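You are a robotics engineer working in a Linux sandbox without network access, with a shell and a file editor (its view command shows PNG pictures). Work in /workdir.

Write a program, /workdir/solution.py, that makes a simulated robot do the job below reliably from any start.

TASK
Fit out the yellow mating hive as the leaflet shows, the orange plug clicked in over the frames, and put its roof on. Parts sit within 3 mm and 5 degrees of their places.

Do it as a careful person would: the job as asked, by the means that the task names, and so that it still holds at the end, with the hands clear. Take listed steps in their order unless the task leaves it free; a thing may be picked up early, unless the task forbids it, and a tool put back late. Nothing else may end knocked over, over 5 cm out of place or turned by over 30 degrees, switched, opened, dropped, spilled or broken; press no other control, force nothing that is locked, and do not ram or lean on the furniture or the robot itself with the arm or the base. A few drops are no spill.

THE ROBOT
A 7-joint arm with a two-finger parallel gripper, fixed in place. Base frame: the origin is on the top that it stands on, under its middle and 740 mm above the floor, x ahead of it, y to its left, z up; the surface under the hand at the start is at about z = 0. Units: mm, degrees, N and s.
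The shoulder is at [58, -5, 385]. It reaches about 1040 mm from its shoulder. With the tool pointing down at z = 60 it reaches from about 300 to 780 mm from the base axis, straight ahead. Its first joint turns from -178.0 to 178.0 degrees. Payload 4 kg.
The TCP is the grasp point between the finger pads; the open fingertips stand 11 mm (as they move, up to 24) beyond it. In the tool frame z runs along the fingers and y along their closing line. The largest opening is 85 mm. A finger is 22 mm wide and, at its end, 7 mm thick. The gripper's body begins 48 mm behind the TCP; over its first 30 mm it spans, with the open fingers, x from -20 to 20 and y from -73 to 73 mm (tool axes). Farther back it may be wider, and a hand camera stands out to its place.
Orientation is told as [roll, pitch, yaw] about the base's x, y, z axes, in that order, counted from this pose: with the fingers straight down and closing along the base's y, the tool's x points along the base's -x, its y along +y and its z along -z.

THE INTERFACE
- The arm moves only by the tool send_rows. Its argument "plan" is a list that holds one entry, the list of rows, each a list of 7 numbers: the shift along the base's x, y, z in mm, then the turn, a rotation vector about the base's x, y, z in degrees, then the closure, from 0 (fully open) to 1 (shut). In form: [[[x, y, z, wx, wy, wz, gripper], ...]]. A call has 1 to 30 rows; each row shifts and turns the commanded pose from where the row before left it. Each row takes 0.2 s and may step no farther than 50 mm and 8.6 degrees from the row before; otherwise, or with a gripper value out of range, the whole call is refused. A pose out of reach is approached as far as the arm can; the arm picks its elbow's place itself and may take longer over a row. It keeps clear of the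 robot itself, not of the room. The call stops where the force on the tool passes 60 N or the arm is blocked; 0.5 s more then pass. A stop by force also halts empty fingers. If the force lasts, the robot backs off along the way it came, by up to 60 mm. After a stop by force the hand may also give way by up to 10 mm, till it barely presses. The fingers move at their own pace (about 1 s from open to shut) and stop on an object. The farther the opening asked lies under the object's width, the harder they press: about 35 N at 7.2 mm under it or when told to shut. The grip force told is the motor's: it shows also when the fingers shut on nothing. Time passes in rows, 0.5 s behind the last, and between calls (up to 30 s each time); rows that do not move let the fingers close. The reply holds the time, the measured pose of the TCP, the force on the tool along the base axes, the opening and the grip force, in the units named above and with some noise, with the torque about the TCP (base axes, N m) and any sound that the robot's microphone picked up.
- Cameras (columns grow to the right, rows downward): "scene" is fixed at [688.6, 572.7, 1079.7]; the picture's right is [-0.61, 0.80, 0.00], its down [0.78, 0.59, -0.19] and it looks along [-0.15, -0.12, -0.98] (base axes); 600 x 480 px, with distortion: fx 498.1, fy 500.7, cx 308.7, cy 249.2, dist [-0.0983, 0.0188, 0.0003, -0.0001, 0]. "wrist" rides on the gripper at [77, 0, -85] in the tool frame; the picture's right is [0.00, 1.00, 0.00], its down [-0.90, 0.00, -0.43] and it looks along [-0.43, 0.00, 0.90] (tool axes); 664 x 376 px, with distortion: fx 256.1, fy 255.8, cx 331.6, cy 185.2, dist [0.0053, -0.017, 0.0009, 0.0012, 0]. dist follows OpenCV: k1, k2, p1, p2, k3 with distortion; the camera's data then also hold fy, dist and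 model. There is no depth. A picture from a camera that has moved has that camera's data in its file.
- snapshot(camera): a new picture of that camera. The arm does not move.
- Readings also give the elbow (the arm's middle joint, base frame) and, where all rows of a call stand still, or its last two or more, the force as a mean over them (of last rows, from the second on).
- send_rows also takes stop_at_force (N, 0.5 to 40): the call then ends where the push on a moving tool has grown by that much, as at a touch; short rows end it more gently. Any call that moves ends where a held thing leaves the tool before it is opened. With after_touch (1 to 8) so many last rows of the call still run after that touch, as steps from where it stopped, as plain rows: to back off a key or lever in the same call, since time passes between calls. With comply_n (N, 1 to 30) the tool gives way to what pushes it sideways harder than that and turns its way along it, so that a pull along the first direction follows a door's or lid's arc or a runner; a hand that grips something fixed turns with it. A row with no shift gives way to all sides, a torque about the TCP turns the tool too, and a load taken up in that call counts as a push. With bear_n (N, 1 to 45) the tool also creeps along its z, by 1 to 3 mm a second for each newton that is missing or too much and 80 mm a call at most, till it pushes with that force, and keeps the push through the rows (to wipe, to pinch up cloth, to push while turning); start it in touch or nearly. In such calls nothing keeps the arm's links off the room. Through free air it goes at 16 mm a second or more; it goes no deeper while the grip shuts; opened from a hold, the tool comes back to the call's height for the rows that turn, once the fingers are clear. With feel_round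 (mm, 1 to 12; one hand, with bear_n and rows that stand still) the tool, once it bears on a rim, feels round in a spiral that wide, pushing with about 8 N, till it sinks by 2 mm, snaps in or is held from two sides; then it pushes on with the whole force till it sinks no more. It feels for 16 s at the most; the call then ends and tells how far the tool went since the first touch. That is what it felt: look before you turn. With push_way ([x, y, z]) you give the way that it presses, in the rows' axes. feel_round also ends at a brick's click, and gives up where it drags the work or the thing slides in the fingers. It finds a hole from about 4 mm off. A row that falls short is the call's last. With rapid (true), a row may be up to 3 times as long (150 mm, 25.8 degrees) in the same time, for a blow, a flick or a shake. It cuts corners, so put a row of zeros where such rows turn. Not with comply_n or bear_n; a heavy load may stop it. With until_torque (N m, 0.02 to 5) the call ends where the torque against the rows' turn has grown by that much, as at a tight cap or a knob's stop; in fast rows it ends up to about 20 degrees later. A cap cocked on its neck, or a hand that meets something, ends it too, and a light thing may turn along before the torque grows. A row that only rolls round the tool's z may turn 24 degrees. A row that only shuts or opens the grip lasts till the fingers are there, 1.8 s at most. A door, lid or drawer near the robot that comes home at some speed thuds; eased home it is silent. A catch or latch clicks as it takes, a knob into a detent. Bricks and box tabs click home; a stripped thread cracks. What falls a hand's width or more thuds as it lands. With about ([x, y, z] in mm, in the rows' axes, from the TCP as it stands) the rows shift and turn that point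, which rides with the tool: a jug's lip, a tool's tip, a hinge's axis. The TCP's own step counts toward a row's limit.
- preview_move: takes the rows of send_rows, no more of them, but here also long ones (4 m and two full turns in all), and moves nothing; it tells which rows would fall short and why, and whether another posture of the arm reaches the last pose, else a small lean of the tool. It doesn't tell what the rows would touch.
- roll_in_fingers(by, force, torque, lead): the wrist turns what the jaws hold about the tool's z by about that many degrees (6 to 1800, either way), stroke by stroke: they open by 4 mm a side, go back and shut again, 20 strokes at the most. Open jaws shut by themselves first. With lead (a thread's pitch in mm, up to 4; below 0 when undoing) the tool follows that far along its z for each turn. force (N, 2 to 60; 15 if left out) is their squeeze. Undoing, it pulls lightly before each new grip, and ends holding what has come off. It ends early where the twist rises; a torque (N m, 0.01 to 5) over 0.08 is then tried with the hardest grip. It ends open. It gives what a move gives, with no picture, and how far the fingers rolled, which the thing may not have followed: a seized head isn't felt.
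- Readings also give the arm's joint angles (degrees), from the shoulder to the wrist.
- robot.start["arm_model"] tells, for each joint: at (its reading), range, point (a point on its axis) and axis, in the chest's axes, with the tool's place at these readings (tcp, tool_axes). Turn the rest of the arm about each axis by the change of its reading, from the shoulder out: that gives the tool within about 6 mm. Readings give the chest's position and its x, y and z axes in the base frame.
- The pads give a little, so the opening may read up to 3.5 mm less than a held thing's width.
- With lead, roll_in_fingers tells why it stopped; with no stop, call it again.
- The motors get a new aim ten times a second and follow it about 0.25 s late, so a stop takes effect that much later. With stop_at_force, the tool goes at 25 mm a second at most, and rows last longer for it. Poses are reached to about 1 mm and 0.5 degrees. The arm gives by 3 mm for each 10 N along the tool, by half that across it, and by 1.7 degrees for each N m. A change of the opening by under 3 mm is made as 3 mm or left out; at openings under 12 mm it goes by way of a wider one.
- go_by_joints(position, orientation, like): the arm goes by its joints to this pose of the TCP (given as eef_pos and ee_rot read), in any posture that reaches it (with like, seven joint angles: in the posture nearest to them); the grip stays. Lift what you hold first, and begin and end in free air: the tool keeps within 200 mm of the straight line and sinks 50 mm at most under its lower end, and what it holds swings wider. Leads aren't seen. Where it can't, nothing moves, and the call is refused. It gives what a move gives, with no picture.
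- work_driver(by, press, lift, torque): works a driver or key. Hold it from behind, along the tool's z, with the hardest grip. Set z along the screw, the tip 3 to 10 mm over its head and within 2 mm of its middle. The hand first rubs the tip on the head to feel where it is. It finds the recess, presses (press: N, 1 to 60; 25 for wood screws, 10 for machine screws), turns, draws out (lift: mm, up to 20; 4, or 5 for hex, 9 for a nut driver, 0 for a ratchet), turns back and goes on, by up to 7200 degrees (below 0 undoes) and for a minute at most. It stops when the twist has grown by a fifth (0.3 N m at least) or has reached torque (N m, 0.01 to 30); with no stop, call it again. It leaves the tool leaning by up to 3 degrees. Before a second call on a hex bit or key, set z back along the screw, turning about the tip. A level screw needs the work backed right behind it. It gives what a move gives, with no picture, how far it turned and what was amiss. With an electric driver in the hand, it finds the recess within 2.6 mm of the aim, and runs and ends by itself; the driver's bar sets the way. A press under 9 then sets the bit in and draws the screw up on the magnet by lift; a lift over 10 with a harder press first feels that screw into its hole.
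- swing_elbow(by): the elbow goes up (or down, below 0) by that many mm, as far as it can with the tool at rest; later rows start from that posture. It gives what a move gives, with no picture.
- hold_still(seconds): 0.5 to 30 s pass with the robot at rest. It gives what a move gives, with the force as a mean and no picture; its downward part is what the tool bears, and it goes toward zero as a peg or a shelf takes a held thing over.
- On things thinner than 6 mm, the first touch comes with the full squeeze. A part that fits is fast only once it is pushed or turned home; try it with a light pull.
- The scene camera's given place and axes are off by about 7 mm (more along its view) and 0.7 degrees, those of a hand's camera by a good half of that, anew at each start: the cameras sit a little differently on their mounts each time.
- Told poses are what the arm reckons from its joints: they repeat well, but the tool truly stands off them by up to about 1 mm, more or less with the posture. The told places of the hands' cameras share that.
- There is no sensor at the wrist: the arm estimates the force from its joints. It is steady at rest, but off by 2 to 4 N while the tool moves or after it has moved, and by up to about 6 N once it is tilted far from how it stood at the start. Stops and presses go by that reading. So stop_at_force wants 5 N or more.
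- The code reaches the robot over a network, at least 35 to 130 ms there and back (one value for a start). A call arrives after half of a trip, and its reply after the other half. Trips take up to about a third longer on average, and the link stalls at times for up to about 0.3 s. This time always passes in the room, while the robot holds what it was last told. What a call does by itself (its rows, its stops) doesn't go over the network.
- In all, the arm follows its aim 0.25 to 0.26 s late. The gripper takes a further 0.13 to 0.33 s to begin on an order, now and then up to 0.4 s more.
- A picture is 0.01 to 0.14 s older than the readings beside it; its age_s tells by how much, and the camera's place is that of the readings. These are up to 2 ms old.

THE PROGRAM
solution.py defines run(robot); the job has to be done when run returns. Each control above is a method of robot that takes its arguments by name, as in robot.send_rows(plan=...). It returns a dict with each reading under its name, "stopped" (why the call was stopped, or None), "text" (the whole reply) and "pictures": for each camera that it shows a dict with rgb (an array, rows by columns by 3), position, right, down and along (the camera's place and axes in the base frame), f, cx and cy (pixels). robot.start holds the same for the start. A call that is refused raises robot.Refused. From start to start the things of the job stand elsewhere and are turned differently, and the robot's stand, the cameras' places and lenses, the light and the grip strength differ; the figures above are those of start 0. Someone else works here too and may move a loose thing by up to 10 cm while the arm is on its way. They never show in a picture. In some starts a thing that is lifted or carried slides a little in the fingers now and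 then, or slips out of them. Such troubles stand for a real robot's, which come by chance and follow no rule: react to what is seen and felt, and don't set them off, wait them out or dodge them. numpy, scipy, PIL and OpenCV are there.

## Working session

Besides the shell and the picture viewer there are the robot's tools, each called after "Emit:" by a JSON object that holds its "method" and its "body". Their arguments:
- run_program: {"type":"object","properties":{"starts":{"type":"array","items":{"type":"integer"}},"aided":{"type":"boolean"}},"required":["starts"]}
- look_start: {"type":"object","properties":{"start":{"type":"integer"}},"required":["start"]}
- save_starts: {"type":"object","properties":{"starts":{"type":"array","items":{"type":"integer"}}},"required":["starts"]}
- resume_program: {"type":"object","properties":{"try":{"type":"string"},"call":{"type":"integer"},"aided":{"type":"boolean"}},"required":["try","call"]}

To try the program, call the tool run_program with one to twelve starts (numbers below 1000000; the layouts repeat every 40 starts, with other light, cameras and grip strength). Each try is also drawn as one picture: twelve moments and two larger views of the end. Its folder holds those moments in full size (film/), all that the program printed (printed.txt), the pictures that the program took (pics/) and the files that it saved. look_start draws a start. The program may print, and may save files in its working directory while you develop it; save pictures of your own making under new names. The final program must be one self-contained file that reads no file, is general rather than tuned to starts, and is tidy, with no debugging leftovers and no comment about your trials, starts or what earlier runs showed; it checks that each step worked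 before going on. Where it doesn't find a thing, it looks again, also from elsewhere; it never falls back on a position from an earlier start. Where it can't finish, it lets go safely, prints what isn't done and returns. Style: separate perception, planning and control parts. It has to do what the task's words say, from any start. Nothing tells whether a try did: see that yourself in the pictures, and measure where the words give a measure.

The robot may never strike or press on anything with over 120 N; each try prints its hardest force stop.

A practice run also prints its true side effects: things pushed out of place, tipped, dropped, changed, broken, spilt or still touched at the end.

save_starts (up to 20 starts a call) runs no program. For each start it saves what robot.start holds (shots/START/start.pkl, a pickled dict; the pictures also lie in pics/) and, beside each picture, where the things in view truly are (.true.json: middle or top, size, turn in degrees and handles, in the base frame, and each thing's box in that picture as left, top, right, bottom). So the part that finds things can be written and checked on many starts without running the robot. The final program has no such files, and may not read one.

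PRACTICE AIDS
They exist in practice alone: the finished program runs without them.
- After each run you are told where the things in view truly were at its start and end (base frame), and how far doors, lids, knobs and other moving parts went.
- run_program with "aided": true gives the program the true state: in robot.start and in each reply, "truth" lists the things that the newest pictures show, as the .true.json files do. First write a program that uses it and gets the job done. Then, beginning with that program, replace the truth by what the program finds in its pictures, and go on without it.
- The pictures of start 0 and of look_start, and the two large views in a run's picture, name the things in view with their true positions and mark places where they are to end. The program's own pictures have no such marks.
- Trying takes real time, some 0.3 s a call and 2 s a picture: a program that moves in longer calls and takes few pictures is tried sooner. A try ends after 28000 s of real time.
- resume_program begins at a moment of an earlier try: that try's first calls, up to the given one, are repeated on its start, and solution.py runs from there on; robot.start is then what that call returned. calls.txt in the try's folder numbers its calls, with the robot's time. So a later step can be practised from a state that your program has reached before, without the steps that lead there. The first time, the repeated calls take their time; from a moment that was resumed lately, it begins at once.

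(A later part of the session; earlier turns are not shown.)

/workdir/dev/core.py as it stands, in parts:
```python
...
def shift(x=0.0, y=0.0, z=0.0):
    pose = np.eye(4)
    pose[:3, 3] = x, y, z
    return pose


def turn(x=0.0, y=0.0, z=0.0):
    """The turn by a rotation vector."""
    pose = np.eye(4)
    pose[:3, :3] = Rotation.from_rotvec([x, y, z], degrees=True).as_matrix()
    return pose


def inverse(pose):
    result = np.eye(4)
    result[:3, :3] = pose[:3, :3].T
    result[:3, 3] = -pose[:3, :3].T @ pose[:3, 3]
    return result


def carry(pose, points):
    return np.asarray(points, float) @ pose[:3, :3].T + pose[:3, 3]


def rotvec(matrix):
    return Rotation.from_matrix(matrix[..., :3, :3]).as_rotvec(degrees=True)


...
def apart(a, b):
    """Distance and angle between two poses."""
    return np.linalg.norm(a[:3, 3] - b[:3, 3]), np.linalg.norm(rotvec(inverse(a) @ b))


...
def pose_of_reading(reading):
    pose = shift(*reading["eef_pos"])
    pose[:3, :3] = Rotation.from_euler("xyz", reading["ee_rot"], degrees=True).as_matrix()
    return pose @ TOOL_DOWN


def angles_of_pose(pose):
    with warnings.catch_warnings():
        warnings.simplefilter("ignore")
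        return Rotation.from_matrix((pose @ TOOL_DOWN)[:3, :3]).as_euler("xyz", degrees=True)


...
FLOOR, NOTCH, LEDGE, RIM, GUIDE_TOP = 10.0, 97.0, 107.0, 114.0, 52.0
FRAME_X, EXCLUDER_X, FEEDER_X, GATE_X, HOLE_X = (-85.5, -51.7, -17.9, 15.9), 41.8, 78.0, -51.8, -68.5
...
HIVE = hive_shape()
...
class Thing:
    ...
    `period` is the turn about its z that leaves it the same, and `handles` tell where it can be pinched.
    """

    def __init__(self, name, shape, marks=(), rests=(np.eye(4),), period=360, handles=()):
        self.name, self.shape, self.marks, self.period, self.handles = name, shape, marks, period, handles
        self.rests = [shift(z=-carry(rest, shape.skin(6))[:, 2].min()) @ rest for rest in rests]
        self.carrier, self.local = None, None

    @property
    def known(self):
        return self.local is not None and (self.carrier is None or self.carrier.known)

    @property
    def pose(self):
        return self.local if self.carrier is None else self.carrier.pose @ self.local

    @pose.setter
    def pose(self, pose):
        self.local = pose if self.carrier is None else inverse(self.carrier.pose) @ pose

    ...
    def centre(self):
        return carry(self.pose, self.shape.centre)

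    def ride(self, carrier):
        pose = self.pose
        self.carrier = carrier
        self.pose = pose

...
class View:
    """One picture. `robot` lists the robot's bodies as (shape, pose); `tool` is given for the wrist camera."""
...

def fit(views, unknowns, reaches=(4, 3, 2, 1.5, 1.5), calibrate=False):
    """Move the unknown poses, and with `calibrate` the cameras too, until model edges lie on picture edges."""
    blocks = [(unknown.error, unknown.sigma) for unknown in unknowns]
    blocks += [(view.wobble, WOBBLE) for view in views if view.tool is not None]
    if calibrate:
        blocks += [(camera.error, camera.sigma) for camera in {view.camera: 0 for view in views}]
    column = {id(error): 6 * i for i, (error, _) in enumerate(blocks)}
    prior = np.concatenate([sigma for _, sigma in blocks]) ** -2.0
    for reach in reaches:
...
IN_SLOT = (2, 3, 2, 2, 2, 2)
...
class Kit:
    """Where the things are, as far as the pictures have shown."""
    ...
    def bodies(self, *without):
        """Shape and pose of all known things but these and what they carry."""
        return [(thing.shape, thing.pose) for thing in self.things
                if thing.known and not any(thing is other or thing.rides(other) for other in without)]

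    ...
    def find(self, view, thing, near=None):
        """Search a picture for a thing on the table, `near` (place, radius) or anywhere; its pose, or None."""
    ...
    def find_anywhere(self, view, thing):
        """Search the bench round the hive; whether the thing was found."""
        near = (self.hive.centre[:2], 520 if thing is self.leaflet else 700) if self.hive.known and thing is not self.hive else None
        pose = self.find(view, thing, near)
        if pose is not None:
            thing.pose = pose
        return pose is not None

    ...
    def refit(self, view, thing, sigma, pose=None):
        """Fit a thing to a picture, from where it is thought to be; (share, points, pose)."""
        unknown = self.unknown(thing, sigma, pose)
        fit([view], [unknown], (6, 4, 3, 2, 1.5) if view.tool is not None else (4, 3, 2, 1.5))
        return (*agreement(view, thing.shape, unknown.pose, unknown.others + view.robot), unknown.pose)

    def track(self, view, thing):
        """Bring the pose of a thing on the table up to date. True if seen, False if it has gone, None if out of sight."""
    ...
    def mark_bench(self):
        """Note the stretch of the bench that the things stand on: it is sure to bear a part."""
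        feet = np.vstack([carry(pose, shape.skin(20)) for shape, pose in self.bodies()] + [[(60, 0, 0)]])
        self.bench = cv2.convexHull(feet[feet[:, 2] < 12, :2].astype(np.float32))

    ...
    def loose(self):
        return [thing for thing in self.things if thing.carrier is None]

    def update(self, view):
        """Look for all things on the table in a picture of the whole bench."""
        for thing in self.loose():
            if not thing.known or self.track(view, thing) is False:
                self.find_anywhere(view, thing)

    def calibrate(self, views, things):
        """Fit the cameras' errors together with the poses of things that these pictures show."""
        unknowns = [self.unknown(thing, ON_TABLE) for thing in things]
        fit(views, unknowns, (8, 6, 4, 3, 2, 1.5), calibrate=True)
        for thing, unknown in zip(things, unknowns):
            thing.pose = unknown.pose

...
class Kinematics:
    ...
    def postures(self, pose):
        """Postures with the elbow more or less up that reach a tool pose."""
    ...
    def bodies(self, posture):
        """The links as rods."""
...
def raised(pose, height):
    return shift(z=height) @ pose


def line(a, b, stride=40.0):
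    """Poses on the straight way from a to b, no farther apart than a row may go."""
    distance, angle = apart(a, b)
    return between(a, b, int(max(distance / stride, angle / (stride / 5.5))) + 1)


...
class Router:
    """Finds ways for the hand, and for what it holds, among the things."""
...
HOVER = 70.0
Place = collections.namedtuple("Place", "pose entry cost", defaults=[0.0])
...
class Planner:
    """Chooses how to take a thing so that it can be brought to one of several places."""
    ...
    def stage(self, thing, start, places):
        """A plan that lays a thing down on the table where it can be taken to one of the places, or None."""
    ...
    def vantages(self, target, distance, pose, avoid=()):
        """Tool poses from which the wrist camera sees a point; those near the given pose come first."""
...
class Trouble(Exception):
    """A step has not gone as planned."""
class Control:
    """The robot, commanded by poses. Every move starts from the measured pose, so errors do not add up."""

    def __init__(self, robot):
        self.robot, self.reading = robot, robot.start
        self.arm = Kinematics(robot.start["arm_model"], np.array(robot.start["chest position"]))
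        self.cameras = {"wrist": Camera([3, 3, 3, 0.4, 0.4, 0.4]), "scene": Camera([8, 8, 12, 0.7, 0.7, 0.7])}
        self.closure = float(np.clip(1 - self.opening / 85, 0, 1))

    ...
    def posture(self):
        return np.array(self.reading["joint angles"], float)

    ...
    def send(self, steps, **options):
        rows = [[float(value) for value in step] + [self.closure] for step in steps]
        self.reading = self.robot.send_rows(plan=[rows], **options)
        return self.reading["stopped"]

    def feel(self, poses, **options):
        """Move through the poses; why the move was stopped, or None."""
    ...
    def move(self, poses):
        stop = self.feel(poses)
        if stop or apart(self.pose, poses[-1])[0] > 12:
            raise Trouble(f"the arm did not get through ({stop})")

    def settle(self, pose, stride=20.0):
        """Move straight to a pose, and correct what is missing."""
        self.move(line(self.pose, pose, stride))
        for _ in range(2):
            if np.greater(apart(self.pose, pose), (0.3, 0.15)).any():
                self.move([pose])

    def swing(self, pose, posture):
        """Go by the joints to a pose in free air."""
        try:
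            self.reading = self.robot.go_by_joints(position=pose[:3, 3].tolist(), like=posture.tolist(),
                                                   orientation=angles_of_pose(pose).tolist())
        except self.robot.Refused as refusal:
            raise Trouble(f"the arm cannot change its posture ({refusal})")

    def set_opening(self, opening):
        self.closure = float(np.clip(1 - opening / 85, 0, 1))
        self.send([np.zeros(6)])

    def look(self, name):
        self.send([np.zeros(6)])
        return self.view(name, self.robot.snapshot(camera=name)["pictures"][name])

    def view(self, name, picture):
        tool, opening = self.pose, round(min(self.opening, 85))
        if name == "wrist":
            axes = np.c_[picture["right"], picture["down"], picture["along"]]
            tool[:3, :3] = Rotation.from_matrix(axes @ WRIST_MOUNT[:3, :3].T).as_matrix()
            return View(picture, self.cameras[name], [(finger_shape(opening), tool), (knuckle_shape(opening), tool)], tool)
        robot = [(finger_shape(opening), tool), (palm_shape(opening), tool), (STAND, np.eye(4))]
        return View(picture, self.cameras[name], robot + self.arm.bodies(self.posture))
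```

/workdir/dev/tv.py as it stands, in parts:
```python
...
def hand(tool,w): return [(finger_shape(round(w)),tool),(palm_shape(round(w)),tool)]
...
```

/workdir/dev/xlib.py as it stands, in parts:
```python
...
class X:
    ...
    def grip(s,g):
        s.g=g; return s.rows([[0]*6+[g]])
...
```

```bash
cd /workdir; cat dev/t6.py; cat dev/t10.py; cat dev/t11.py; cat dev/xlib.py; cat dev/mont.py; ls runs runs/006 | head -60
```

```text
from tv import *
errs=pickle.load(open('sceneerr.pkl','rb'))
for i in map(int,sys.argv[1:]):
    v,th=shot(i); k=Kit(); t=time.time(); out=f'{i:2d}'
    T={n:(s,P) for n,s,P in th}
    for thing in k.things[:9]:
        P=k.find(v,thing); sh=k.share; n=thing.name.split()[-1]
        if P is not None: thing.pose=P
        if P is None or n not in T: out+=f' |{n[:2]} {sh:.2f}'+(' NONE' if P is None else '?'); continue
        d=np.linalg.norm(carry(P,thing.shape.centre)-carry(T[n][1],thing.shape.centre)); a=apart(P,T[n][1])[1]
        if thing.period==180: a=min(a,180-a)
        if thing.period==0: a=np.degrees(np.arccos(np.clip(P[:3,2]@T[n][1][:3,2],-1,1)))
        out+=f' |{n[:2]} {sh:.2f}'+(f' D{d:.0f}' if d>42 else '')+(f' A{a:.0f}' if a>12 and d<=42 else '')
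    print(out,f'{time.time()-t:.0f}s',flush=True)
from tv import *
for i in map(int,sys.argv[1:]):
    k,K,r=true_kit(i); k.mark_bench(); pl=Planner(K,k); out=f'{i:2d}'; t0=time.time()
    for t in [k.gate,k.feeder,k.excluder]+k.frames[::-1]+[k.board,k.plug,k.roof]:
        j=k.frames.index(t) if t in k.frames else 0
        P=places(k,t,j)
        if t.known and t in (k.gate,k.board,k.plug,k.roof):
            t1=time.time(); p=pl.plan(t,t.pose,P)
            if p is None:
                p=pl.stage(t,t.pose,P)
                out+=f' |{t.name[:2]} '+('NONE   ' if p is None else f'staged {p.cost:3.1f} {apart(p.start,p.place.pose)[0]:.0f}mm {apart(p.start,p.place.pose)[1]:.0f}deg {"" if p.onward else "SWING"} {time.time()-t1:.0f}s')
        t.carrier=None; t.pose=P[0].pose if t is not k.gate else k.hive.pose@shift(GATE_X,-74.7,FLOOR)
    print(out,f'{time.time()-t0:.0f}s',flush=True)
from tv import *
cam=Camera([3,3,3,.4,.4,.4]); cam.error=pickle.load(open('s1.pkl','rb'))[1]
ims=[]
for n in ('g0','g4','g6','g8','closed'):
    v=xview(B,n,cam); w=round(min(v.w,85)); T=v.p['tool']
    uv=np.stack(np.meshgrid(np.arange(664.),np.arange(376.)),-1).reshape(-1,2)
    d,m,f,b=v.cast([(finger_shape(w),T),(knuckle_shape(w),T)],v.rays(uv)); b=b.reshape(376,664)
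    im=np.clip(v.rgb[:,:,::-1]*1.7,0,255).astype(np.uint8)
    for k,c in ((0,(0,255,255)),(1,(255,0,255))):
        cs,_=cv2.findContours((b==k).astype(np.uint8),cv2.RETR_LIST,cv2.CHAIN_APPROX_NONE); cv2.drawContours(im,cs,-1,c,1)
    ims.append(im); print(w)
meas.tile(ims,3,'a.png')
import numpy as np, pickle, cv2
from scipy.spatial.transform import Rotation as Rot
D0 = np.diag([-1.,1.,-1.])
def Rz(a): return Rot.from_euler('z',a,degrees=True).as_matrix()
def Ry(a): return Rot.from_euler('y',a,degrees=True).as_matrix()
def Rx(a): return Rot.from_euler('x',a,degrees=True).as_matrix()
def tool_R(rpy): return Rot.from_euler('xyz',rpy,degrees=True).as_matrix()@D0
def rpy_of(R): return Rot.from_matrix(R@D0).as_euler('xyz',degrees=True)
CAM_P=np.array([77.,0,-85]); CAM_TILT=25.5
class X:
    def __init__(s,robot):
        s.r=robot; s.last=robot.start; s.g=0.; s.n=0; s.log=[]
        s.sync(); s.K=Kin(robot.start['arm_model'],np.array([0,0,384.8]))
    def best(s,p,R):
        q=s.K.ik(np.array(p,float),R)
        if not len(q): return None
        c=np.abs(q[:,2])*1.0+np.abs(q[:,4])*.3+np.sum(np.maximum(0,20-np.minimum(q-s.K.lo,s.K.hi-q))**2,1)*.3
        return q[np.argmin(c)]
    def jump(s,p,R,q=None):
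        q=s.best(p,R) if q is None else q
        if q is None: print('NO IK',p); return None
        t=s.last['time']; q0=np.array(s.last['joint angles'])
        try: s.last=s.r.go_by_joints(position=[float(v) for v in p],orientation=[float(v) for v in rpy_of(R)],like=[float(v) for v in q])
        except s.r.Refused as e: print('REFUSED',e); return None
        print('jump dt %.1f maxdq %.0f'%(s.last['time']-t,np.abs(q-q0).max()),'qerr',np.round(s.last['joint angles']-q,1),'perr',np.round(s.last['eef_pos']-np.array(p),1),s.last['stopped'])
        s.p,s.R=np.array(p,float),R
        return s.last
    def sync(s):
        s.p=np.array(s.last['eef_pos'],float); s.R=tool_R(s.last['ee_rot'])
    def rows(s,rows,**k):
        s.last=s.r.send_rows(plan=[[[float(v) for v in r] for r in rows]],**k)
        return s.last
    def go(s,p=None,R=None,g=None,step=40,astep=8,tail=1,**k):
        p=s.p if p is None else np.array(p,float); R=s.R if R is None else R
        if g is not None: s.g=g
        d=p-s.p; w=Rot.from_matrix(R@s.R.T).as_rotvec(degrees=True)
        n=max(1,int(np.ceil(max(np.linalg.norm(d)/step,np.linalg.norm(w)/astep))))
        rows=[list(d/n)+list(w/n)+[s.g]]*n+[[0]*6+[s.g]]*tail
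        for i in range(0,len(rows),30):
            r=s.rows(rows[i:i+30],**k)
            if r['stopped']: print('STOP',r['stopped']); s.sync(); return r
        s.p,s.R=p,R
        e=np.array(r['eef_pos'])-p
        if np.linalg.norm(e)>3: print('off',e.round(1),r['text']); s.sync()
        return r
    def grip(s,g):
        s.g=g; return s.rows([[0]*6+[g]])
    def look(s,target,dist,az,el,**k):
        # camera looks along azimuth az, elevation el (90 = straight down); camera on the near side of the hand
        R=Rz(az)@Ry(-(90-el-CAM_TILT))@D0
        al=R@np.array([-np.sin(np.radians(CAM_TILT)),0,np.cos(np.radians(CAM_TILT))])
        c=np.array(target,float)-dist*al
        return s.go(c-R@CAM_P,R,**k)
    def snap(s,name,cam='wrist'):
        r=s.r.snapshot(camera=cam); pic=r['pictures'][cam]
        cv2.imwrite(f'x_{name}.png',pic['rgb'][:,:,::-1])
        pickle.dump({**s.last,**r},open(f'x_{name}.pkl','wb'))
        print(name,s.last['eef_pos'],s.last['ee_rot'],s.last.get('joint angles'),s.last['time'])
        return r
import sys,cv2,numpy as np
# usage: out cols scale files...
out,cols,sc=sys.argv[1],int(sys.argv[2]),float(sys.argv[3])
ims=[]
for f in sys.argv[4:]:
    im=cv2.imread(f); im=cv2.resize(im,None,fx=sc,fy=sc,interpolation=cv2.INTER_CUBIC if sc>1 else cv2.INTER_AREA)
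    cv2.putText(im,f.split('/')[-1][:-4],(4,14),0,.5,(0,255,255),1); ims.append(im)
h=max(i.shape[0] for i in ims); w=max(i.shape[1] for i in ims)
ims=[np.pad(i,((0,h-i.shape[0]),(0,w-i.shape[1]),(0,0))) for i in ims]
while len(ims)%cols: ims.append(np.zeros_like(ims[0]))
cv2.imwrite(out,np.vstack([np.hstack(ims[i:i+cols]) for i in range(0,len(ims),cols)]))
runs:
002_start1
004_start1
005_start1
006_start1ls: cannot access 'runs/006': No such file or directory
```

View /workdir/start0/pics/000_scene.png

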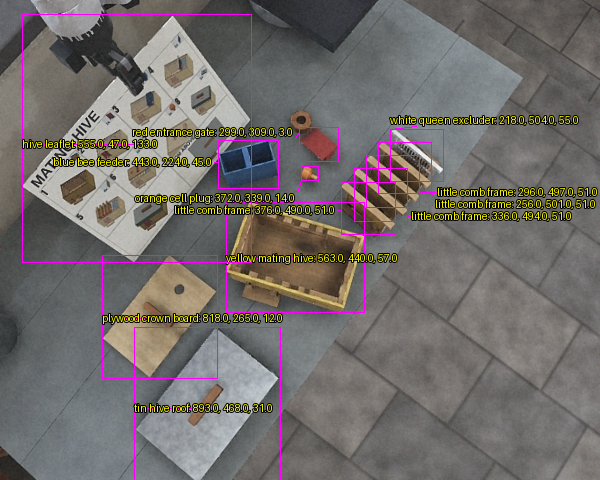

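```bash
cd /workdir; ls runs/006_start1 | head -30; head -12 runs/006_start1/calls.txt; ls runs/006_start1/pics | head; cat dev/meas.py | head -40; cat shots/1/pics/000_scene.true.json | head -c 1500
```

```text
calls.txt
film
film.png
pics
printed.txt
solution.py
x_board1.pkl
x_board1.png
x_closed.pkl
x_closed.png
x_g0.pkl
x_g0.png
x_g2.pkl
x_g2.png
x_g4.pkl
x_g4.png
x_g6.pkl
x_g6.png
x_g8.pkl
x_g8.png
x_gate0.pkl
x_gate0.png
x_gate1.pkl
x_gate1.png
x_gate2.pkl
x_gate2.png
x_hand0.pkl
x_hand0.png
x_hand1.pkl
x_hand1.png
1 1.8 s send_rows
2 16.7 s go_by_joints
3 16.9 s snapshot
4 21.0 s go_by_joints
5 21.2 s snapshot
6 26.5 s go_by_joints
7 26.6 s snapshot
8 28.7 s send_rows
9 28.8 s snapshot
10 28.9 s snapshot
11 30.4 s send_rows
12 30.5 s snapshot
000_scene.json
000_scene.png
000_wrist.json
000_wrist.png
004_scene.json
004_scene.png
006_scene.json
006_scene.png
009_scene.json
009_scene.png
import sys,pickle,glob,re
sys.path.insert(0,'/workdir/dev')
from p1_geometry import *
from scipy.optimize import least_squares
np.set_printoptions(precision=2,suppress=True,linewidth=150)
import os
GAM=float(os.environ.get('GAM',2.2))
def load(run,name,cam='wrist'):
    r=pickle.load(open(f'/workdir/runs/{run}/x_{name}.pkl','rb')); p=dict(r['pictures'][cam])
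    T=np.eye(4); T[:3,:3]=Rotation.from_matrix(np.c_[p['right'],p['down'],p['along']]).as_matrix(); T[:3,3]=p['position']; p['T']=T; p['name']=run[:3]+name
    if 'eef_pos' not in r:
        l=[l for l in open(f'/workdir/runs/{run}/printed.txt') if l.startswith(name+' [')][0]
        g=re.findall(r'\[.*?\]',l); r['eef_pos']=eval(g[0]); r['ee_rot']=eval(g[1])
    p['tool']=pose_of_reading(r)
    if cam=='wrist':
        N=shift(76.9,0,-84.1)@turn(-19.99,-19.95,88.38)
        t=T@inverse(N); t[:3,3]=r['eef_pos']; p['tool']=t; p['T']=t@N
    p['f32']=p['rgb'].astype(np.float32); p['lin']=(p['f32']/255)**GAM
    return p
def proj(p,pts,m=np.zeros(6)):
    T=p['T']@shift(*m[:3])@turn(*m[3:6]); c=carry(inverse(T),pts); x=c[...,0]/c[...,2]; y=c[...,1]/c[...,2]
    k1,k2,p1,p2,k3=p['dist']; r=x*x+y*y; s=1+r*(k1+r*(k2+r*k3))
    u=x*s+2*p1*x*y+p2*(r+2*x*x); v=y*s+p1*(r+2*y*y)+2*p2*x*y
    bad=(r>2.9)|(c[...,2]<5)
    return np.where(bad[...,None],-999,np.stack([p['f']*u+p['cx'],p['fy']*v+p['cy']],-1))
def rect(p,T,xr,yr,m,s=4,gain=1.3):
    X,Y=np.meshgrid(np.arange(xr[0],xr[1],1/s),np.arange(yr[1],yr[0],-1/s))
    uv=proj(p,carry(T,np.stack([X,Y,0*X],-1)),m).astype(np.float32)
    im=np.clip(cv2.remap(p['f32'],uv[...,0],uv[...,1],cv2.INTER_CUBIC)*gain,0,255).astype(np.uint8)[:,:,::-1].copy()
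    for x in range(int(np.ceil(xr[0]/5)*5),int(xr[1]),5):
        u=int((x-xr[0])*s); cv2.line(im,(u,0),(u,10 if x%10 else 18),(0,255,255),1)
        if x%10==0:
            im[::6,u]=(0,255,255)
            if x%20==0 or s>5: cv2.putText(im,str(x),(u+2,28),0,.4,(0,255,255),1)
    for y in range(int(np.ceil(yr[0]/5)*5),int(yr[1]),5):
        v=min(int((yr[1]-y)*s),im.shape[0]-1); cv2.line(im,(0,v),(10,v),(0,255,255),1)
        if y%10==0: im[v,::6]=(0,255,255); cv2.putText(im,str(y),(12,v-2),0,.4,(0,255,255),1)
    return im
def profile(p,uv,n,rng):
    o=np.arange(-rng-1,rng+1.01,.5); t=n[:,::-1]*[1,-1]
{"time_s": 0.0, "things": [{"name": "yellow mating hive", "centre": [507.0, 445.0, 57.0], "size": [242.0, 178.0, 114.0], "yaw": -174.0, "tilt": 0, "foot_top_z": [0.0, 114.0], "box": [239, 198, 378, 322]}, {"name": "little comb frame", "centre": [302.0, 510.0, 51.0], "size": [14.0, 134.0, 86.0], "yaw": -176.0, "tilt": 0, "foot_top_z": [8.0, 94.0], "box": [398, 234, 431, 300]}, {"name": "little comb frame", "centre": [262.0, 508.0, 51.0], "size": [14.0, 134.0, 86.0], "yaw": -176.0, "tilt": 0, "foot_top_z": [8.0, 94.0], "box": [415, 229, 449, 293]}, {"name": "little comb frame", "centre": [222.0, 505.0, 51.0], "size": [14.0, 134.0, 86.0], "yaw": -176.0, "tilt": 0, "foot_top_z": [8.0, 94.0], "box": [431, 223, 468, 287]}, {"name": "little comb frame", "centre": [182.0, 502.0, 51.0], "size": [14.0, 134.0, 86.0], "yaw": -176.0, "tilt": 0, "foot_top_z": [8.0, 94.0], "box": [449, 217, 486, 281]}, {"name": "white queen excluder", "centre": [144.0, 500.0, 55.0], "size": [8.0, 134.0, 94.0], "yaw": -176.0, "tilt": 0, "foot_top_z": [8.0, 103.0], "box": [466, 211, 503, 275]}, {"name": "red entrance gate", "centre": [157.0, 303.0, 3.0], "size": [50.0, 19.0, 80.0], "yaw": -120.0, "tilt":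 76, "foot_top_z": [-16.0, 22.0], "box": [422, 159, 462, 183]}, {"name": "blue bee feeder", "centre": [332.0, 370.0, 45.0], "size": [50.0, 112.0, 90.0], "yaw": -1.0, "tilt": 0, "foot_top_z": [0.0, 90.0], "box": [360, 178, 402, 244]}, {"name": "plywood crown board", "centre": [843.0, 312.0, 12.0], "size": [228.
```

```bash
cd /workdir/dev; python - <<'E'
s=open('p6_control.py').read()
s=s.replace('''    def __init__(self, robot):
        self.robot, self.reading = robot, robot.start
''','''    def __init__(self, robot, hand):
        self.robot, self.hand = robot, hand
        self.note(robot.start)
''')
s=s.replace('''    @property
    def pose(self):
        return pose_of_reading(self.reading)
''','''    def note(self, reading):
        self.reading, self.hand.pose = reading, pose_of_reading(reading)

    @property
    def pose(self):
        return self.hand.pose
''')
s=s.replace("self.reading = self.robot.send_rows(plan=[rows], **options)","self.note(self.robot.send_rows(plan=[rows], **options))")
s=s.replace('''            self.reading = self.robot.go_by_joints(position=pose[:3, 3].tolist(), like=posture.tolist(),
                                                   orientation=angles_of_pose(pose).tolist())''','''            self.note(self.robot.go_by_joints(position=pose[:3, 3].tolist(), like=posture.tolist(),
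                                              orientation=angles_of_pose(pose).tolist()))''')
s=s.replace('''        tool, opening = self.pose, round(min(self.opening, 85))
''','''        tool, opening = self.pose.copy(), round(min(self.opening, 85))
''')
s=s.replace('''.as_matrix()
            return View(picture''','''.as_matrix()
            self.hand.pose = tool
            return View(picture''')
open('p6_control.py','w').write(s)
E
cat > p7_job.py <<'E'


# =============================================================================
# The job: looking, taking, placing, and the steps of the leaflet
# =============================================================================

ROOF_SEAT = 98.0


class Worker:
    def __init__(self, robot):
        self.kit = Kit()
        self.control = Control(robot, self.kit.hand)
        self.planner = Planner(self.control.arm, self.kit)
        self.held, self.seen = None, {}

    # ---- getting about

    def router(self):
        load = self.held and (self.held.shape, self.held.local)
        return Router(self.control.arm, self.kit.bodies(self.kit.hand), min(self.control.opening, 85), load)

    def follow(self, route):
        for leg in route[1]:
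            if apart(self.control.pose, leg[-1])[0] > 1 or len(leg) > 1:
                self.control.move(leg)

    def travel(self, end, onward=()):
        """Go through free air to a pose, in a posture from which the arm can follow the poses onward."""
        control, router = self.control, self.router()
        route = router.route(control.posture[None], control.pose, end, onward)
        if route is None:
            hub = router.hub(end)
            route = router.route(control.arm.postures(hub), hub, end, onward)
            away = router.route(control.posture[None], control.pose, router.hub(control.pose))
            if route is None or away is None:
                raise Trouble("there is no free way")
            self.follow(away)
            control.swing(hub, route[2])
        self.follow(route)

    def visit(self, target, distance, avoid=()):
        """Take a picture of a point with the wrist camera."""
        poses, router = self.planner.vantages(target, distance, self.control.pose, avoid), self.router()
        if not poses:
            raise Trouble("there is no place to look from")
        routes = (router.route(self.control.posture[None], self.control.pose, pose) for pose in poses[:8])
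        route = next((route for route in routes if route), None)
        if route:
            self.follow(route)
        else:
            self.travel(poses[0])
        return self.control.look("wrist")

    # ---- looking

    def survey(self):
        """Find the things, and calibrate both cameras on the hive."""
        kit, control = self.kit, self.control
        views = [control.view("scene", control.robot.start["pictures"]["scene"])]
        kit.update(views[0])
        if not kit.hive.known:
            raise Trouble("the hive is not to be seen")
        told, poses = kit.hive.pose, []
        for distance in (300, 240, 240):
            views.append(self.visit(kit.hive.centre, distance, poses))
            poses.append(control.pose)
            kit.track(views[-1], kit.hive)
        control.cameras["scene"].error[:3] = views[0].pose[:3, :3].T @ (kit.hive.centre - carry(told, HIVE.centre))
        kit.calibrate(views, [kit.hive])
        for thing in kit.loose()[1:]:
            if thing.known:
                thing.pose = kit.hive.pose @ inverse(told) @ thing.pose
        kit.update(views[0])
        kit.update(control.look("scene"))
        kit.mark_bench()

    def inspect(self, thing):
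        """Find a loose thing in a close picture."""
        kit, poses = self.kit, []
        for _ in range(3):
            if thing.known:
                view = self.visit(thing.centre, 170 + thing.shape.radius, poses)
                poses.append(self.control.pose)
                pose = kit.find(view, thing, (thing.centre[:2], 130))
                if pose is not None:
                    thing.pose = self.seen[thing] = pose
                    return
            kit.find_anywhere(self.control.look("scene"), thing)
        raise Trouble(f"the {thing.name} is not to be seen")

    # ---- taking and placing

    def take(self, thing, places):
        """Pick a thing up so that it can go to one of its places in the hive, or on the way there; the plan."""
        kit, control = self.kit, self.control
        base = thing.carrier or thing
        for _ in range(4):
            kit.update(control.look("scene"))
            if base not in self.seen or apart(self.seen[base], base.pose)[0] > 6:
                self.inspect(base)
            goals = [place._replace(pose=kit.hive.pose @ place.pose) for place in places]
            plan = self.planner.plan(thing, thing.pose, goals)
            final = plan is not None
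            plan = plan or self.planner.stage(thing, thing.pose, goals)
            if plan is None:
                raise Trouble(f"the {thing.name} cannot be brought to its place")
            seat = inverse(kit.hive.pose) @ plan.place.pose if final else None
            control.set_opening(plan.opening)
            tool = thing.pose @ plan.grip.tool
            self.travel(raised(tool, HOVER), [tool, raised(tool, HOVER)] + plan.onward)
            view = control.look("wrist")
            if kit.track(view, base) is False:
                continue
            if base is not thing:
                share, _, pose = kit.refit(view, thing, IN_SLOT)
                thing.pose = pose if share > 0.4 else thing.pose
            self.seen[base] = base.pose
            if np.greater(apart(thing.pose @ plan.grip.tool, tool), (15, 10)).any():
                continue
            tool = thing.pose @ plan.grip.tool
            control.settle(raised(tool, 35))
            if not control.feel(line(control.pose, tool, 5), stop_at_force=8):
                control.settle(tool)
                control.set_opening(0)
                if -4.5 < control.opening - plan.grip.width < 2.5:
                    thing.ride(kit.hand)
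                    self.held = thing
                    control.move(line(control.pose, raised(tool, 30), 10) + [raised(tool, HOVER)])
                    return plan, seat
                control.set_opening(plan.opening)
            control.move([raised(control.pose, HOVER)])
            self.seen.pop(base)
        raise Trouble(f"the {thing.name} could not be gripped")

    def gauge(self):
        if not self.kit.gauge(self.control.look("wrist"), self.held):
            raise Trouble(f"the {self.held.name} is not in the fingers")

    def let_go(self, opening, carrier):
        self.control.set_opening(opening)
        self.held.ride(carrier)
        self.held = None
        self.control.move(line(self.control.pose, raised(self.control.pose, 20), 7) + [raised(self.control.pose, HOVER)])

    def lay_down(self, plan):
        """Set the held thing on the table."""
        control, thing = self.control, self.held
        self.travel(raised(plan.place.pose, plan.place.entry) @ inverse(thing.local), [plan.place.pose @ inverse(thing.local)])
        self.gauge()
        tool = plan.place.pose @ inverse(thing.local)
        control.settle(raised(tool, 8))
        control.feel(line(control.pose, raised(tool, -1.5), 1.5), stop_at_force=6)
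        self.let_go(plan.release, None)

    def insert(self, plan, seat, low, peek):
        """Lower the held part onto its seat in the hive, measuring both on the way."""
        kit, control, thing = self.kit, self.control, self.held

        def tool(height):
            return raised(kit.hive.pose @ seat, height) @ inverse(thing.local)

        entry = plan.place.entry
        aside = tool(0)[:3, 1] * (1, 1, 0) * peek
        first = max((shift(*side * aside) @ tool(entry) for side in (-1, 1)), key=control.arm.slack)
        self.travel(first, [tool(entry), tool(0)])
        for _ in range(3):
            self.gauge()
            if peek or np.less(apart(control.pose, tool(entry)), (1.5, 1.0)).all():
                break
            control.settle(tool(entry))
        control.settle(tool(entry))
        for attempt in range(4):
            if not control.feel(line(control.pose, tool(low), 4), stop_at_force=8):
                self.gauge()
                control.settle(tool(low))
                control.feel(line(control.pose, tool(-1.5), 1.5), stop_at_force=7)
                self.gauge()
                if np.less(apart(control.pose, tool(0)), (2.5, 3)).all():
                    return self.let_go(plan.release, kit.hive)
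            control.move([raised(control.pose, 12)])
            self.gauge()
            control.settle(tool((control.pose - tool(0))[2, 3]))
        raise Trouble(f"the {thing.name} does not go in")

    def fit_part(self, thing, places, low, peek=0):
        for _ in range(4):
            plan, seat = self.take(thing, places)
            if seat is not None:
                return self.insert(plan, seat, low, peek)
            self.lay_down(plan)
        raise Trouble(f"the {thing.name} could not be turned the right way")

    def check(self, thing, seat):
        view = self.visit(carry(self.kit.hive.pose @ seat, thing.shape.centre), 220)
        self.kit.track(view, self.kit.hive)
        share, count, pose = self.kit.refit(view, thing, IN_SLOT, self.kit.hive.pose @ seat)
        thing.pose = pose
        return share

    # ---- the steps

    def fit_gate(self):
        places = [Place(shift(GATE_X, -74.35, GUIDE_TOP - depth) @ turn(x=np.degrees(0.8 / depth)), depth + 12, 12 / depth)
                  for depth in (22, 17, 13, 10, 7)]
        self.fit_part(self.kit.gate, places, 14)
        self.check(self.kit.gate, shift(GATE_X, -74.7, FLOOR))

    def fit_feeder(self):
        self.fit_part(self.kit.feeder, [Place(shift(FEEDER_X, 0, FLOOR) @ turn(z=yaw), 116) for yaw in (0, 180)], 85)

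    def fit_excluder(self):
        self.fit_part(self.kit.excluder, [Place(shift(EXCLUDER_X, 0, LEDGE) @ turn(z=yaw), 114) for yaw in (0, 180)], 21)

    def fit_frame(self, number):
        self.fit_part(self.kit.frames[number], [Place(shift(FRAME_X[number], 0, LEDGE) @ turn(z=yaw), 105) for yaw in (0, 180)], 21)

    def fit_board(self):
        self.fit_part(self.kit.board, [Place(shift(z=LEDGE), 25)], 11, 50)

    def fit_plug(self):
        kit, control = self.kit, self.control
        self.fit_part(kit.plug, [Place(shift(HOLE_X, 0, LEDGE + 5) @ turn(z=yaw), 30) for yaw in range(0, 360, 30)], 22)

    def fit_roof(self):
        self.fit_part(self.kit.roof, [Place(shift(z=ROOF_SEAT) @ turn(z=yaw), 45) for yaw in (0, 180)], 20, 60)

    def steps(self):
        frames = [(f"frame {4 - number}", functools.partial(self.fit_frame, number)) for number in (3, 2, 1, 0)]
        return [("survey", self.survey), ("gate", self.fit_gate), ("feeder", self.fit_feeder), ("excluder", self.fit_excluder),
                *frames, ("crown board", self.fit_board), ("plug", self.fit_plug), ("roof", self.fit_roof)]


def run(robot):
    worker = Worker(robot)
    for name, step in worker.steps():
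        step()
E
cat > hook.py <<'E'


# ---- development hook ----
import time as _time, pickle as _pickle, base64 as _b64, traceback as _tb
np.set_printoptions(precision=1, suppress=True, linewidth=170)
_S = dict(calls=0, w=None, truth={}, shots=0)
def _log(*a):
    w = _S['w']; print(f"[{_S['calls']:3d} {w.control.reading['time'] if w else 0:5.0f}s]", *a, flush=True)
class _Robot:
    def __init__(s, r): s.r, s.start, s.Refused = r, r.start, r.Refused
    def __getattr__(s, n):
        f = getattr(s.r, n)
        def g(**k):
            _S['calls'] += 1; out = f(**k)
            for t in out.get('truth') or []: _S['truth'][t['name']] = t
            if n == 'snapshot':
                w = _S['w']; _S['shots'] += 1
                _S['last'] = (k['camera'], out['pictures'][k['camera']], dict(w.control.reading))
                if SAVE: _pickle.dump(dict(cam=k['camera'], pic=out['pictures'][k['camera']], reading={a: b for a, b in w.control.reading.items() if a not in ('pictures',)}, state=_state(w), truth=out.get('truth')), open(f"v{_S['calls']:03d}.pkl", 'wb'))
            else:
                extra = [l for l in out['text'].splitlines() if any(x in l.lower() for x in ('sound', 'heard', 'short', 'reach', 'click', 'thud', 'slid', 'left the'))]
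                if out.get('stopped') or extra: _log('   !', n, {a: b for a, b in k.items() if a != 'plan'}, out.get('stopped'), extra, 'F', out['force'], 'z', out['eef_pos'][2])
                elif n == 'go_by_joints': _log('   swing', np.array(out['joint angles']) - k['like'])
            return out
        return g
def _state(w):
    k = w.kit; allt = k.things + [k.hand]
    return dict(things=[(t.local, None if t.carrier is None else allt.index(t.carrier)) for t in allt], bench=k.bench,
                cams={n: (c.error.copy(), list(c.greys)) for n, c in w.control.cameras.items()}, closure=w.control.closure,
                seen={allt.index(t): p for t, p in w.seen.items()}, held=w.held and allt.index(w.held), model=_S['model'], calls=_S['calls'])
def _restore(w, s):
    k = w.kit; allt = k.things + [k.hand]
    for t, (l, c) in zip(k.things, s['things']): t.local, t.carrier = l, None if c is None else allt[c]
    k.bench = s['bench']; w.control.closure = s['closure']; _S['calls'] = s['calls']
    for n, (e, g) in s['cams'].items(): w.control.cameras[n].error[:] = e; w.control.cameras[n].greys = g
    w.seen = {allt[i]: p for i, p in s['seen'].items()}; w.held = None if s['held'] is None else allt[s['held']]
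def _wrap(cls, name, show):
    f = getattr(cls, name)
    def g(self, *a, **k):
        t = _time.process_time(); pre = show(self, a, None, None); r = f(self, *a, **k); m = show(self, a, r, pre or 0)
        if m: _log(f'  {name}', m, f'({_time.process_time() - t:.1f}s)' if _time.process_time() - t > 1.5 else '')
        return r
    setattr(cls, name, g)
def _rel(P, Q): return np.r_[(inverse(Q) @ P)[:3, 3], rotvec(inverse(Q) @ P)]
def _plan(s, a, r, pre):
    if pre is None: return
    if r is None: return a[0].name + ' None'
    T = r.start @ r.grip.tool; U = r.place.pose @ r.grip.tool
    return f"{a[0].name} cost {r.cost:.1f} w{r.grip.width} n{len(r.grip.contact)} open {r.opening}/{r.release} tilt {np.degrees(np.arccos(-T[2,2])):.0f}->{np.degrees(np.arccos(-U[2,2])):.0f} entry {r.place.entry} {'' if r.onward else 'SWING'}"
def _gauge(s, a, r, pre):
    if pre is None: return [a[1].pose, s.hive.pose]
    return f"{a[1].name} {r} sh {s.share:.2f} dpart {_rel(a[1].pose, pre[0])} dhive {_rel(s.hive.pose, pre[1])[[0,1,5]]} in hive {_rel(a[1].pose, s.hive.pose)}"
def _track(s, a, r, pre):
    if pre is None: return [a[1].pose]
    d = apart(a[1].pose, pre[0])
    if (a[0].tool is not None and _S.get('depth', 0) == 0) or r is False or d[0] > 3: return f"{a[1].name} {'W' if a[0].tool is not None else 'S'} {r} moved {d[0]:.1f} {d[1]:.1f}"
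def _refit(s, a, r, pre):
    if pre is None: return
    if a[2] is IN_SLOT: return f"{a[1].name} sh {r[0]:.2f} n {r[1]} local {_rel(r[2], a[1].carrier.pose)}"
def _find(s, a, r, pre):
    if pre is None: return
    if a[0].tool is not None or r is None: return f"{a[1].name} {'W' if a[0].tool is not None else 'S'} sh {s.share:.2f} " + ('NONE' if r is None else str(carry(r, a[1].shape.centre)))
def _hooks():
    _wrap(Planner, 'stage', _plan); _wrap(Kit, 'gauge', _gauge); _wrap(Kit, 'track', _track); _wrap(Kit, 'refit', _refit); _wrap(Kit, 'find', _find)
    p, st, ga = Planner.plan, Planner.stage, Kit.gauge
    def plan(s, *a):
        t = _time.process_time(); r = p(s, *a)
        if len(a) < 4: _log('  plan', _plan(s, a, r, 0), f'({_time.process_time() - t:.1f}s)')
        return r
    def gauge(s, *a):
        _S['depth'] = 1
        try: return ga(s, *a)
        finally: _S['depth'] = 0
    Planner.plan, Kit.gauge = plan, gauge
    _wrap(Control, 'set_opening', lambda s, a, r, pre: pre is not None and a[0] == 0 and f"width {s.opening} F {s.reading['force']}")
    _wrap(Kit, 'calibrate', lambda s, a, r, pre: pre is not None and ' '.join(str(c.error.round(2).tolist()) for c in {v.camera: 0 for v in a[0]}))
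_hooks()
_real_run = run
def run(robot):
    st = _pickle.loads(_b64.b64decode(STATE)) if STATE else None
    r = _Robot(robot); r.start = dict(robot.start)
    if st: r.start['arm_model'] = st['model']
    if 'eef_pos' not in r.start: r.start.update(robot.send_rows(plan=[[[0]*6+[st['closure']]]]))
    _S['model'] = r.start['arm_model']; _S['calls'] = 0; _S['w'] = None
    init, steps = Worker.__init__, Worker.steps
    def __init__(self, rb):
        init(self, rb); _S['w'] = self
        if st: _restore(self, st)
    def wrapped(self):
        def step(name, f):
            def g():
                _pickle.dump(_state(self), open(f"s_{name.replace(' ', '')}.pkl", 'wb')); _log('==', name, f'cpu {_time.process_time():.0f}')
                return f()
            return name, g
        return [step(n, f) for n, f in steps(self) if not ONLY or n.replace(' ', '') in ONLY]
    Worker.__init__, Worker.steps = __init__, wrapped
    try:
        if 'experiment' in globals(): experiment(Worker(r))
        else: _real_run(r)
    except Exception: print(_tb.format_exc()[-1500:])
    finally: Worker.__init__, Worker.steps = init, steps
    _pickle.dump(_state(_S['w']), open('s_end.pkl', 'wb')); _log('END', f"cpu {_time.process_time():.0f} shots {_S['shots']}")
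E
cat > mk.py <<'E'
# usage: mk.py [state=path] [only=a,b] [exp=file] [save=0]  -> development build of solution.py
import sys,base64,glob,pickle
a=dict(x.split('=') for x in sys.argv[1:])
core=''.join(open(f).read() for f in sorted(glob.glob('/workdir/dev/p[0-9]_*.py')))
open('/workdir/dev/core.py','w').write(core)
st=base64.b64encode(open(a['state'],'rb').read()).decode() if 'state' in a else ''
if st: print('resume at call',pickle.load(open(a['state'],'rb'))['calls'])
s=core+f"\nSTATE={st!r}\nONLY={a['only'].split(',') if 'only' in a else None}\nSAVE={a.get('save','1')}\n"+open('/workdir/dev/hook.py').read()
if 'exp' in a: s+='\n'+open(a['exp']).read()
compile(s,'s','exec'); open('/workdir/solution.py','w').write(s)
E
python mk.py only=survey,feeder,excluder,frame1,frame2,frame3,frame4,crownboard,plug,roof
```

```text
(no output)
```

Emit:
{"method": "run_program", "body": {"starts": [1]}}

```text
start 1: the program ran to its end; ended at 339 s after 242 calls; force stops 0; side effects: none; picture: runs/007_start1/film.png
truly, at the start (base frame, mm): yellow mating hive middle [507.0, 445.0, 57.0], turned -174.0 degrees; little comb frame middle [302.0, 510.0, 51.0], turned -176.0 degrees; little comb frame middle [262.0, 508.0, 51.0], turned -176.0 degrees; little comb frame middle [222.0, 505.0, 51.0], turned -176.0 degrees; little comb frame middle [182.0, 502.0, 51.0], turned -176.0 degrees; white queen excluder middle [144.0, 500.0, 55.0], turned -176.0 degrees; red entrance gate middle [157.0, 303.0, 3.0], turned -120.0 degrees; blue bee feeder middle [332.0, 370.0, 45.0], turned -1.0 degrees; plywood crown board middle [843.0, 312.0, 12.0], turned -178.0 degrees; tin hive roof middle [805.0, 510.0, 31.0], turned -179.0 degrees; orange cell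 plug middle [560.0, 286.0, 14.0], turned 115.0 degrees; wooden plug rest middle [230.0, 295.0, 12.0], turned 180.0 degrees; slotted frame holder middle [206.0, 504.0, 15.0], turned -176.0 degrees; hive leaflet middle [517.0, 91.0, 133.0], turned 177.0 degrees
truly, at the end (base frame, mm): yellow mating hive middle [507.0, 445.0, 57.0], turned -174.0 degrees; little comb frame middle [594.0, 439.0, 65.0], turned -174.0 degrees; little comb frame middle [560.0, 436.0, 65.0], turned -174.0 degrees; little comb frame middle [527.0, 433.0, 65.0], turned -174.0 degrees; little comb frame middle [493.0, 429.0, 65.0], turned -174.0 degrees; white queen excluder middle [467.0, 427.0, 60.0], turned -174.0 degrees; red entrance gate middle [157.0, 303.0, 3.0], turned -120.0 degrees; blue bee feeder middle [431.0, 423.0, 57.0], turned 5.0 degrees; plywood crown board middle [843.0, 314.0, 12.0], turned -177.0 degrees; tin hive roof middle [805.0, 510.0, 31.0], turned -179.0 degrees; orange cell plug middle [560.0, 286.0, 14.0], turned 115.0 degrees; bee smoker middle [1067.0, 43.0, 124.0], turned -10.0 degrees; hive leaflet middle [517.0, 91.0, 133.0], turned 177.0 degrees
0.2  -0.1  -0.1] 
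[188   268s] == frame 4 cpu 32
[190   268s]   plan frame 1 cost 3.4 w14 n39 open 32/19.0 tilt 5->5 entry 105  (3.0s)
[194   276s]   track rack W True moved 0.6 0.0 
[194   276s]   refit frame 1 sh 0.96 n 138 local [-59.7  -0.4  93.9  -0.4   0.1   0. ] 
[202   286s]   set_opening width 14.0 F [1.2, -1.9, -2.2] 
[208   294s]   gauge frame 1 True sh 0.93 dpart [ 0.3 -0.  -0.4  0.6 -0.  -0.2] dhive [-0.1  0.  -0. ] in hive [-85.4   0.5 211.8   0.8   0.1  -0.3] 
[214   303s]   gauge frame 1 True sh 0.93 dpart [ 0.   0.  -0.6 -0.1 -0.  -0.1] dhive [-0.  -0.4 -0. ] in hive [-86.2  -1.  127.3   0.1  -0.2  -0. ] 
[220   310s]   gauge frame 1 True sh 0.92 dpart [-0.  -0.  -0.1 -0.   0.  -0. ] dhive [ 0.1  0.1 -0. ] in hive [-86.5  -0.  106.7  -0.   -0.1  -0.1] 
[222   313s] == crown board cpu 36
[227   318s]   find crown board W sh 0.96 [841.8 312.9  11.5] 
[227   318s]   plan crown board cost 2.7 w74 n39 open 85/85 tilt 30->30 entry 25  (1.1s)
[232   326s]   track crown board W True moved 0.6 0.0 
[240   336s]   set_opening width 76.0 F [3.3, -1.5, 1.9] 
[242   337s]    ! send_rows {} stopped in row 3: the held thing left the tool; the commanded pose is now the measured one ['heard: thud', 'stopped in row 3: the held thing left the tool; the commanded pose is now the measured one'] F [-0.1, -1.5, -0.2] z 194.6
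Traceback (most recent call last):
  File "solution.py", line 1560, in run
    else: _real_run(r)
          ~~~~~~~~~^^^
  File "solution.py", line 1457, in run
    step()
    ~~~~^^
  File "solution.py", line 1554, in g
    return f()
  File "solution.py", line 1439, in fit_board
    self.fit_part(self.kit.board, [Place(shift(z=LEDGE), 25)], 11, 50)
    ~~~~~~~~~~~~~^^^^^^^^^^^^^^^^^^^^^^^^^^^^^^^^^^^^^^^^^^^^^^^^^^^^^
  File "solution.py", line 1410, in fit_part
    return self.insert(plan, seat, low, peek)
           ~~~~~~~~~~~^^^^^^^^^^^^^^^^^^^^^^^
  File "solution.py", line 1386, in insert
    self.travel(first, [tool(entry), tool(0)])
    ~~~~~~~~~~~^^^^^^^^^^^^^^^^^^^^^^^^^^^^^^^
  File "solution.py", line 1260, in travel
    self.follow(route)
    ~~~~~~~~~~~^^^^^^^
  File "solution.py", line 1246, in follow
    self.control.move(leg)
    ~~~~~~~~~~~~~~~~~^^^^^
  File "solution.py", line 1187, in move
    raise Trouble(f"the arm did not get through ({stop})")
<run_path>.Trouble: the arm did not get through (stopped in row 3: the held thing left the tool; the commanded pose is now the measured one)

[242   339s] END cpu 39 shots 39
```

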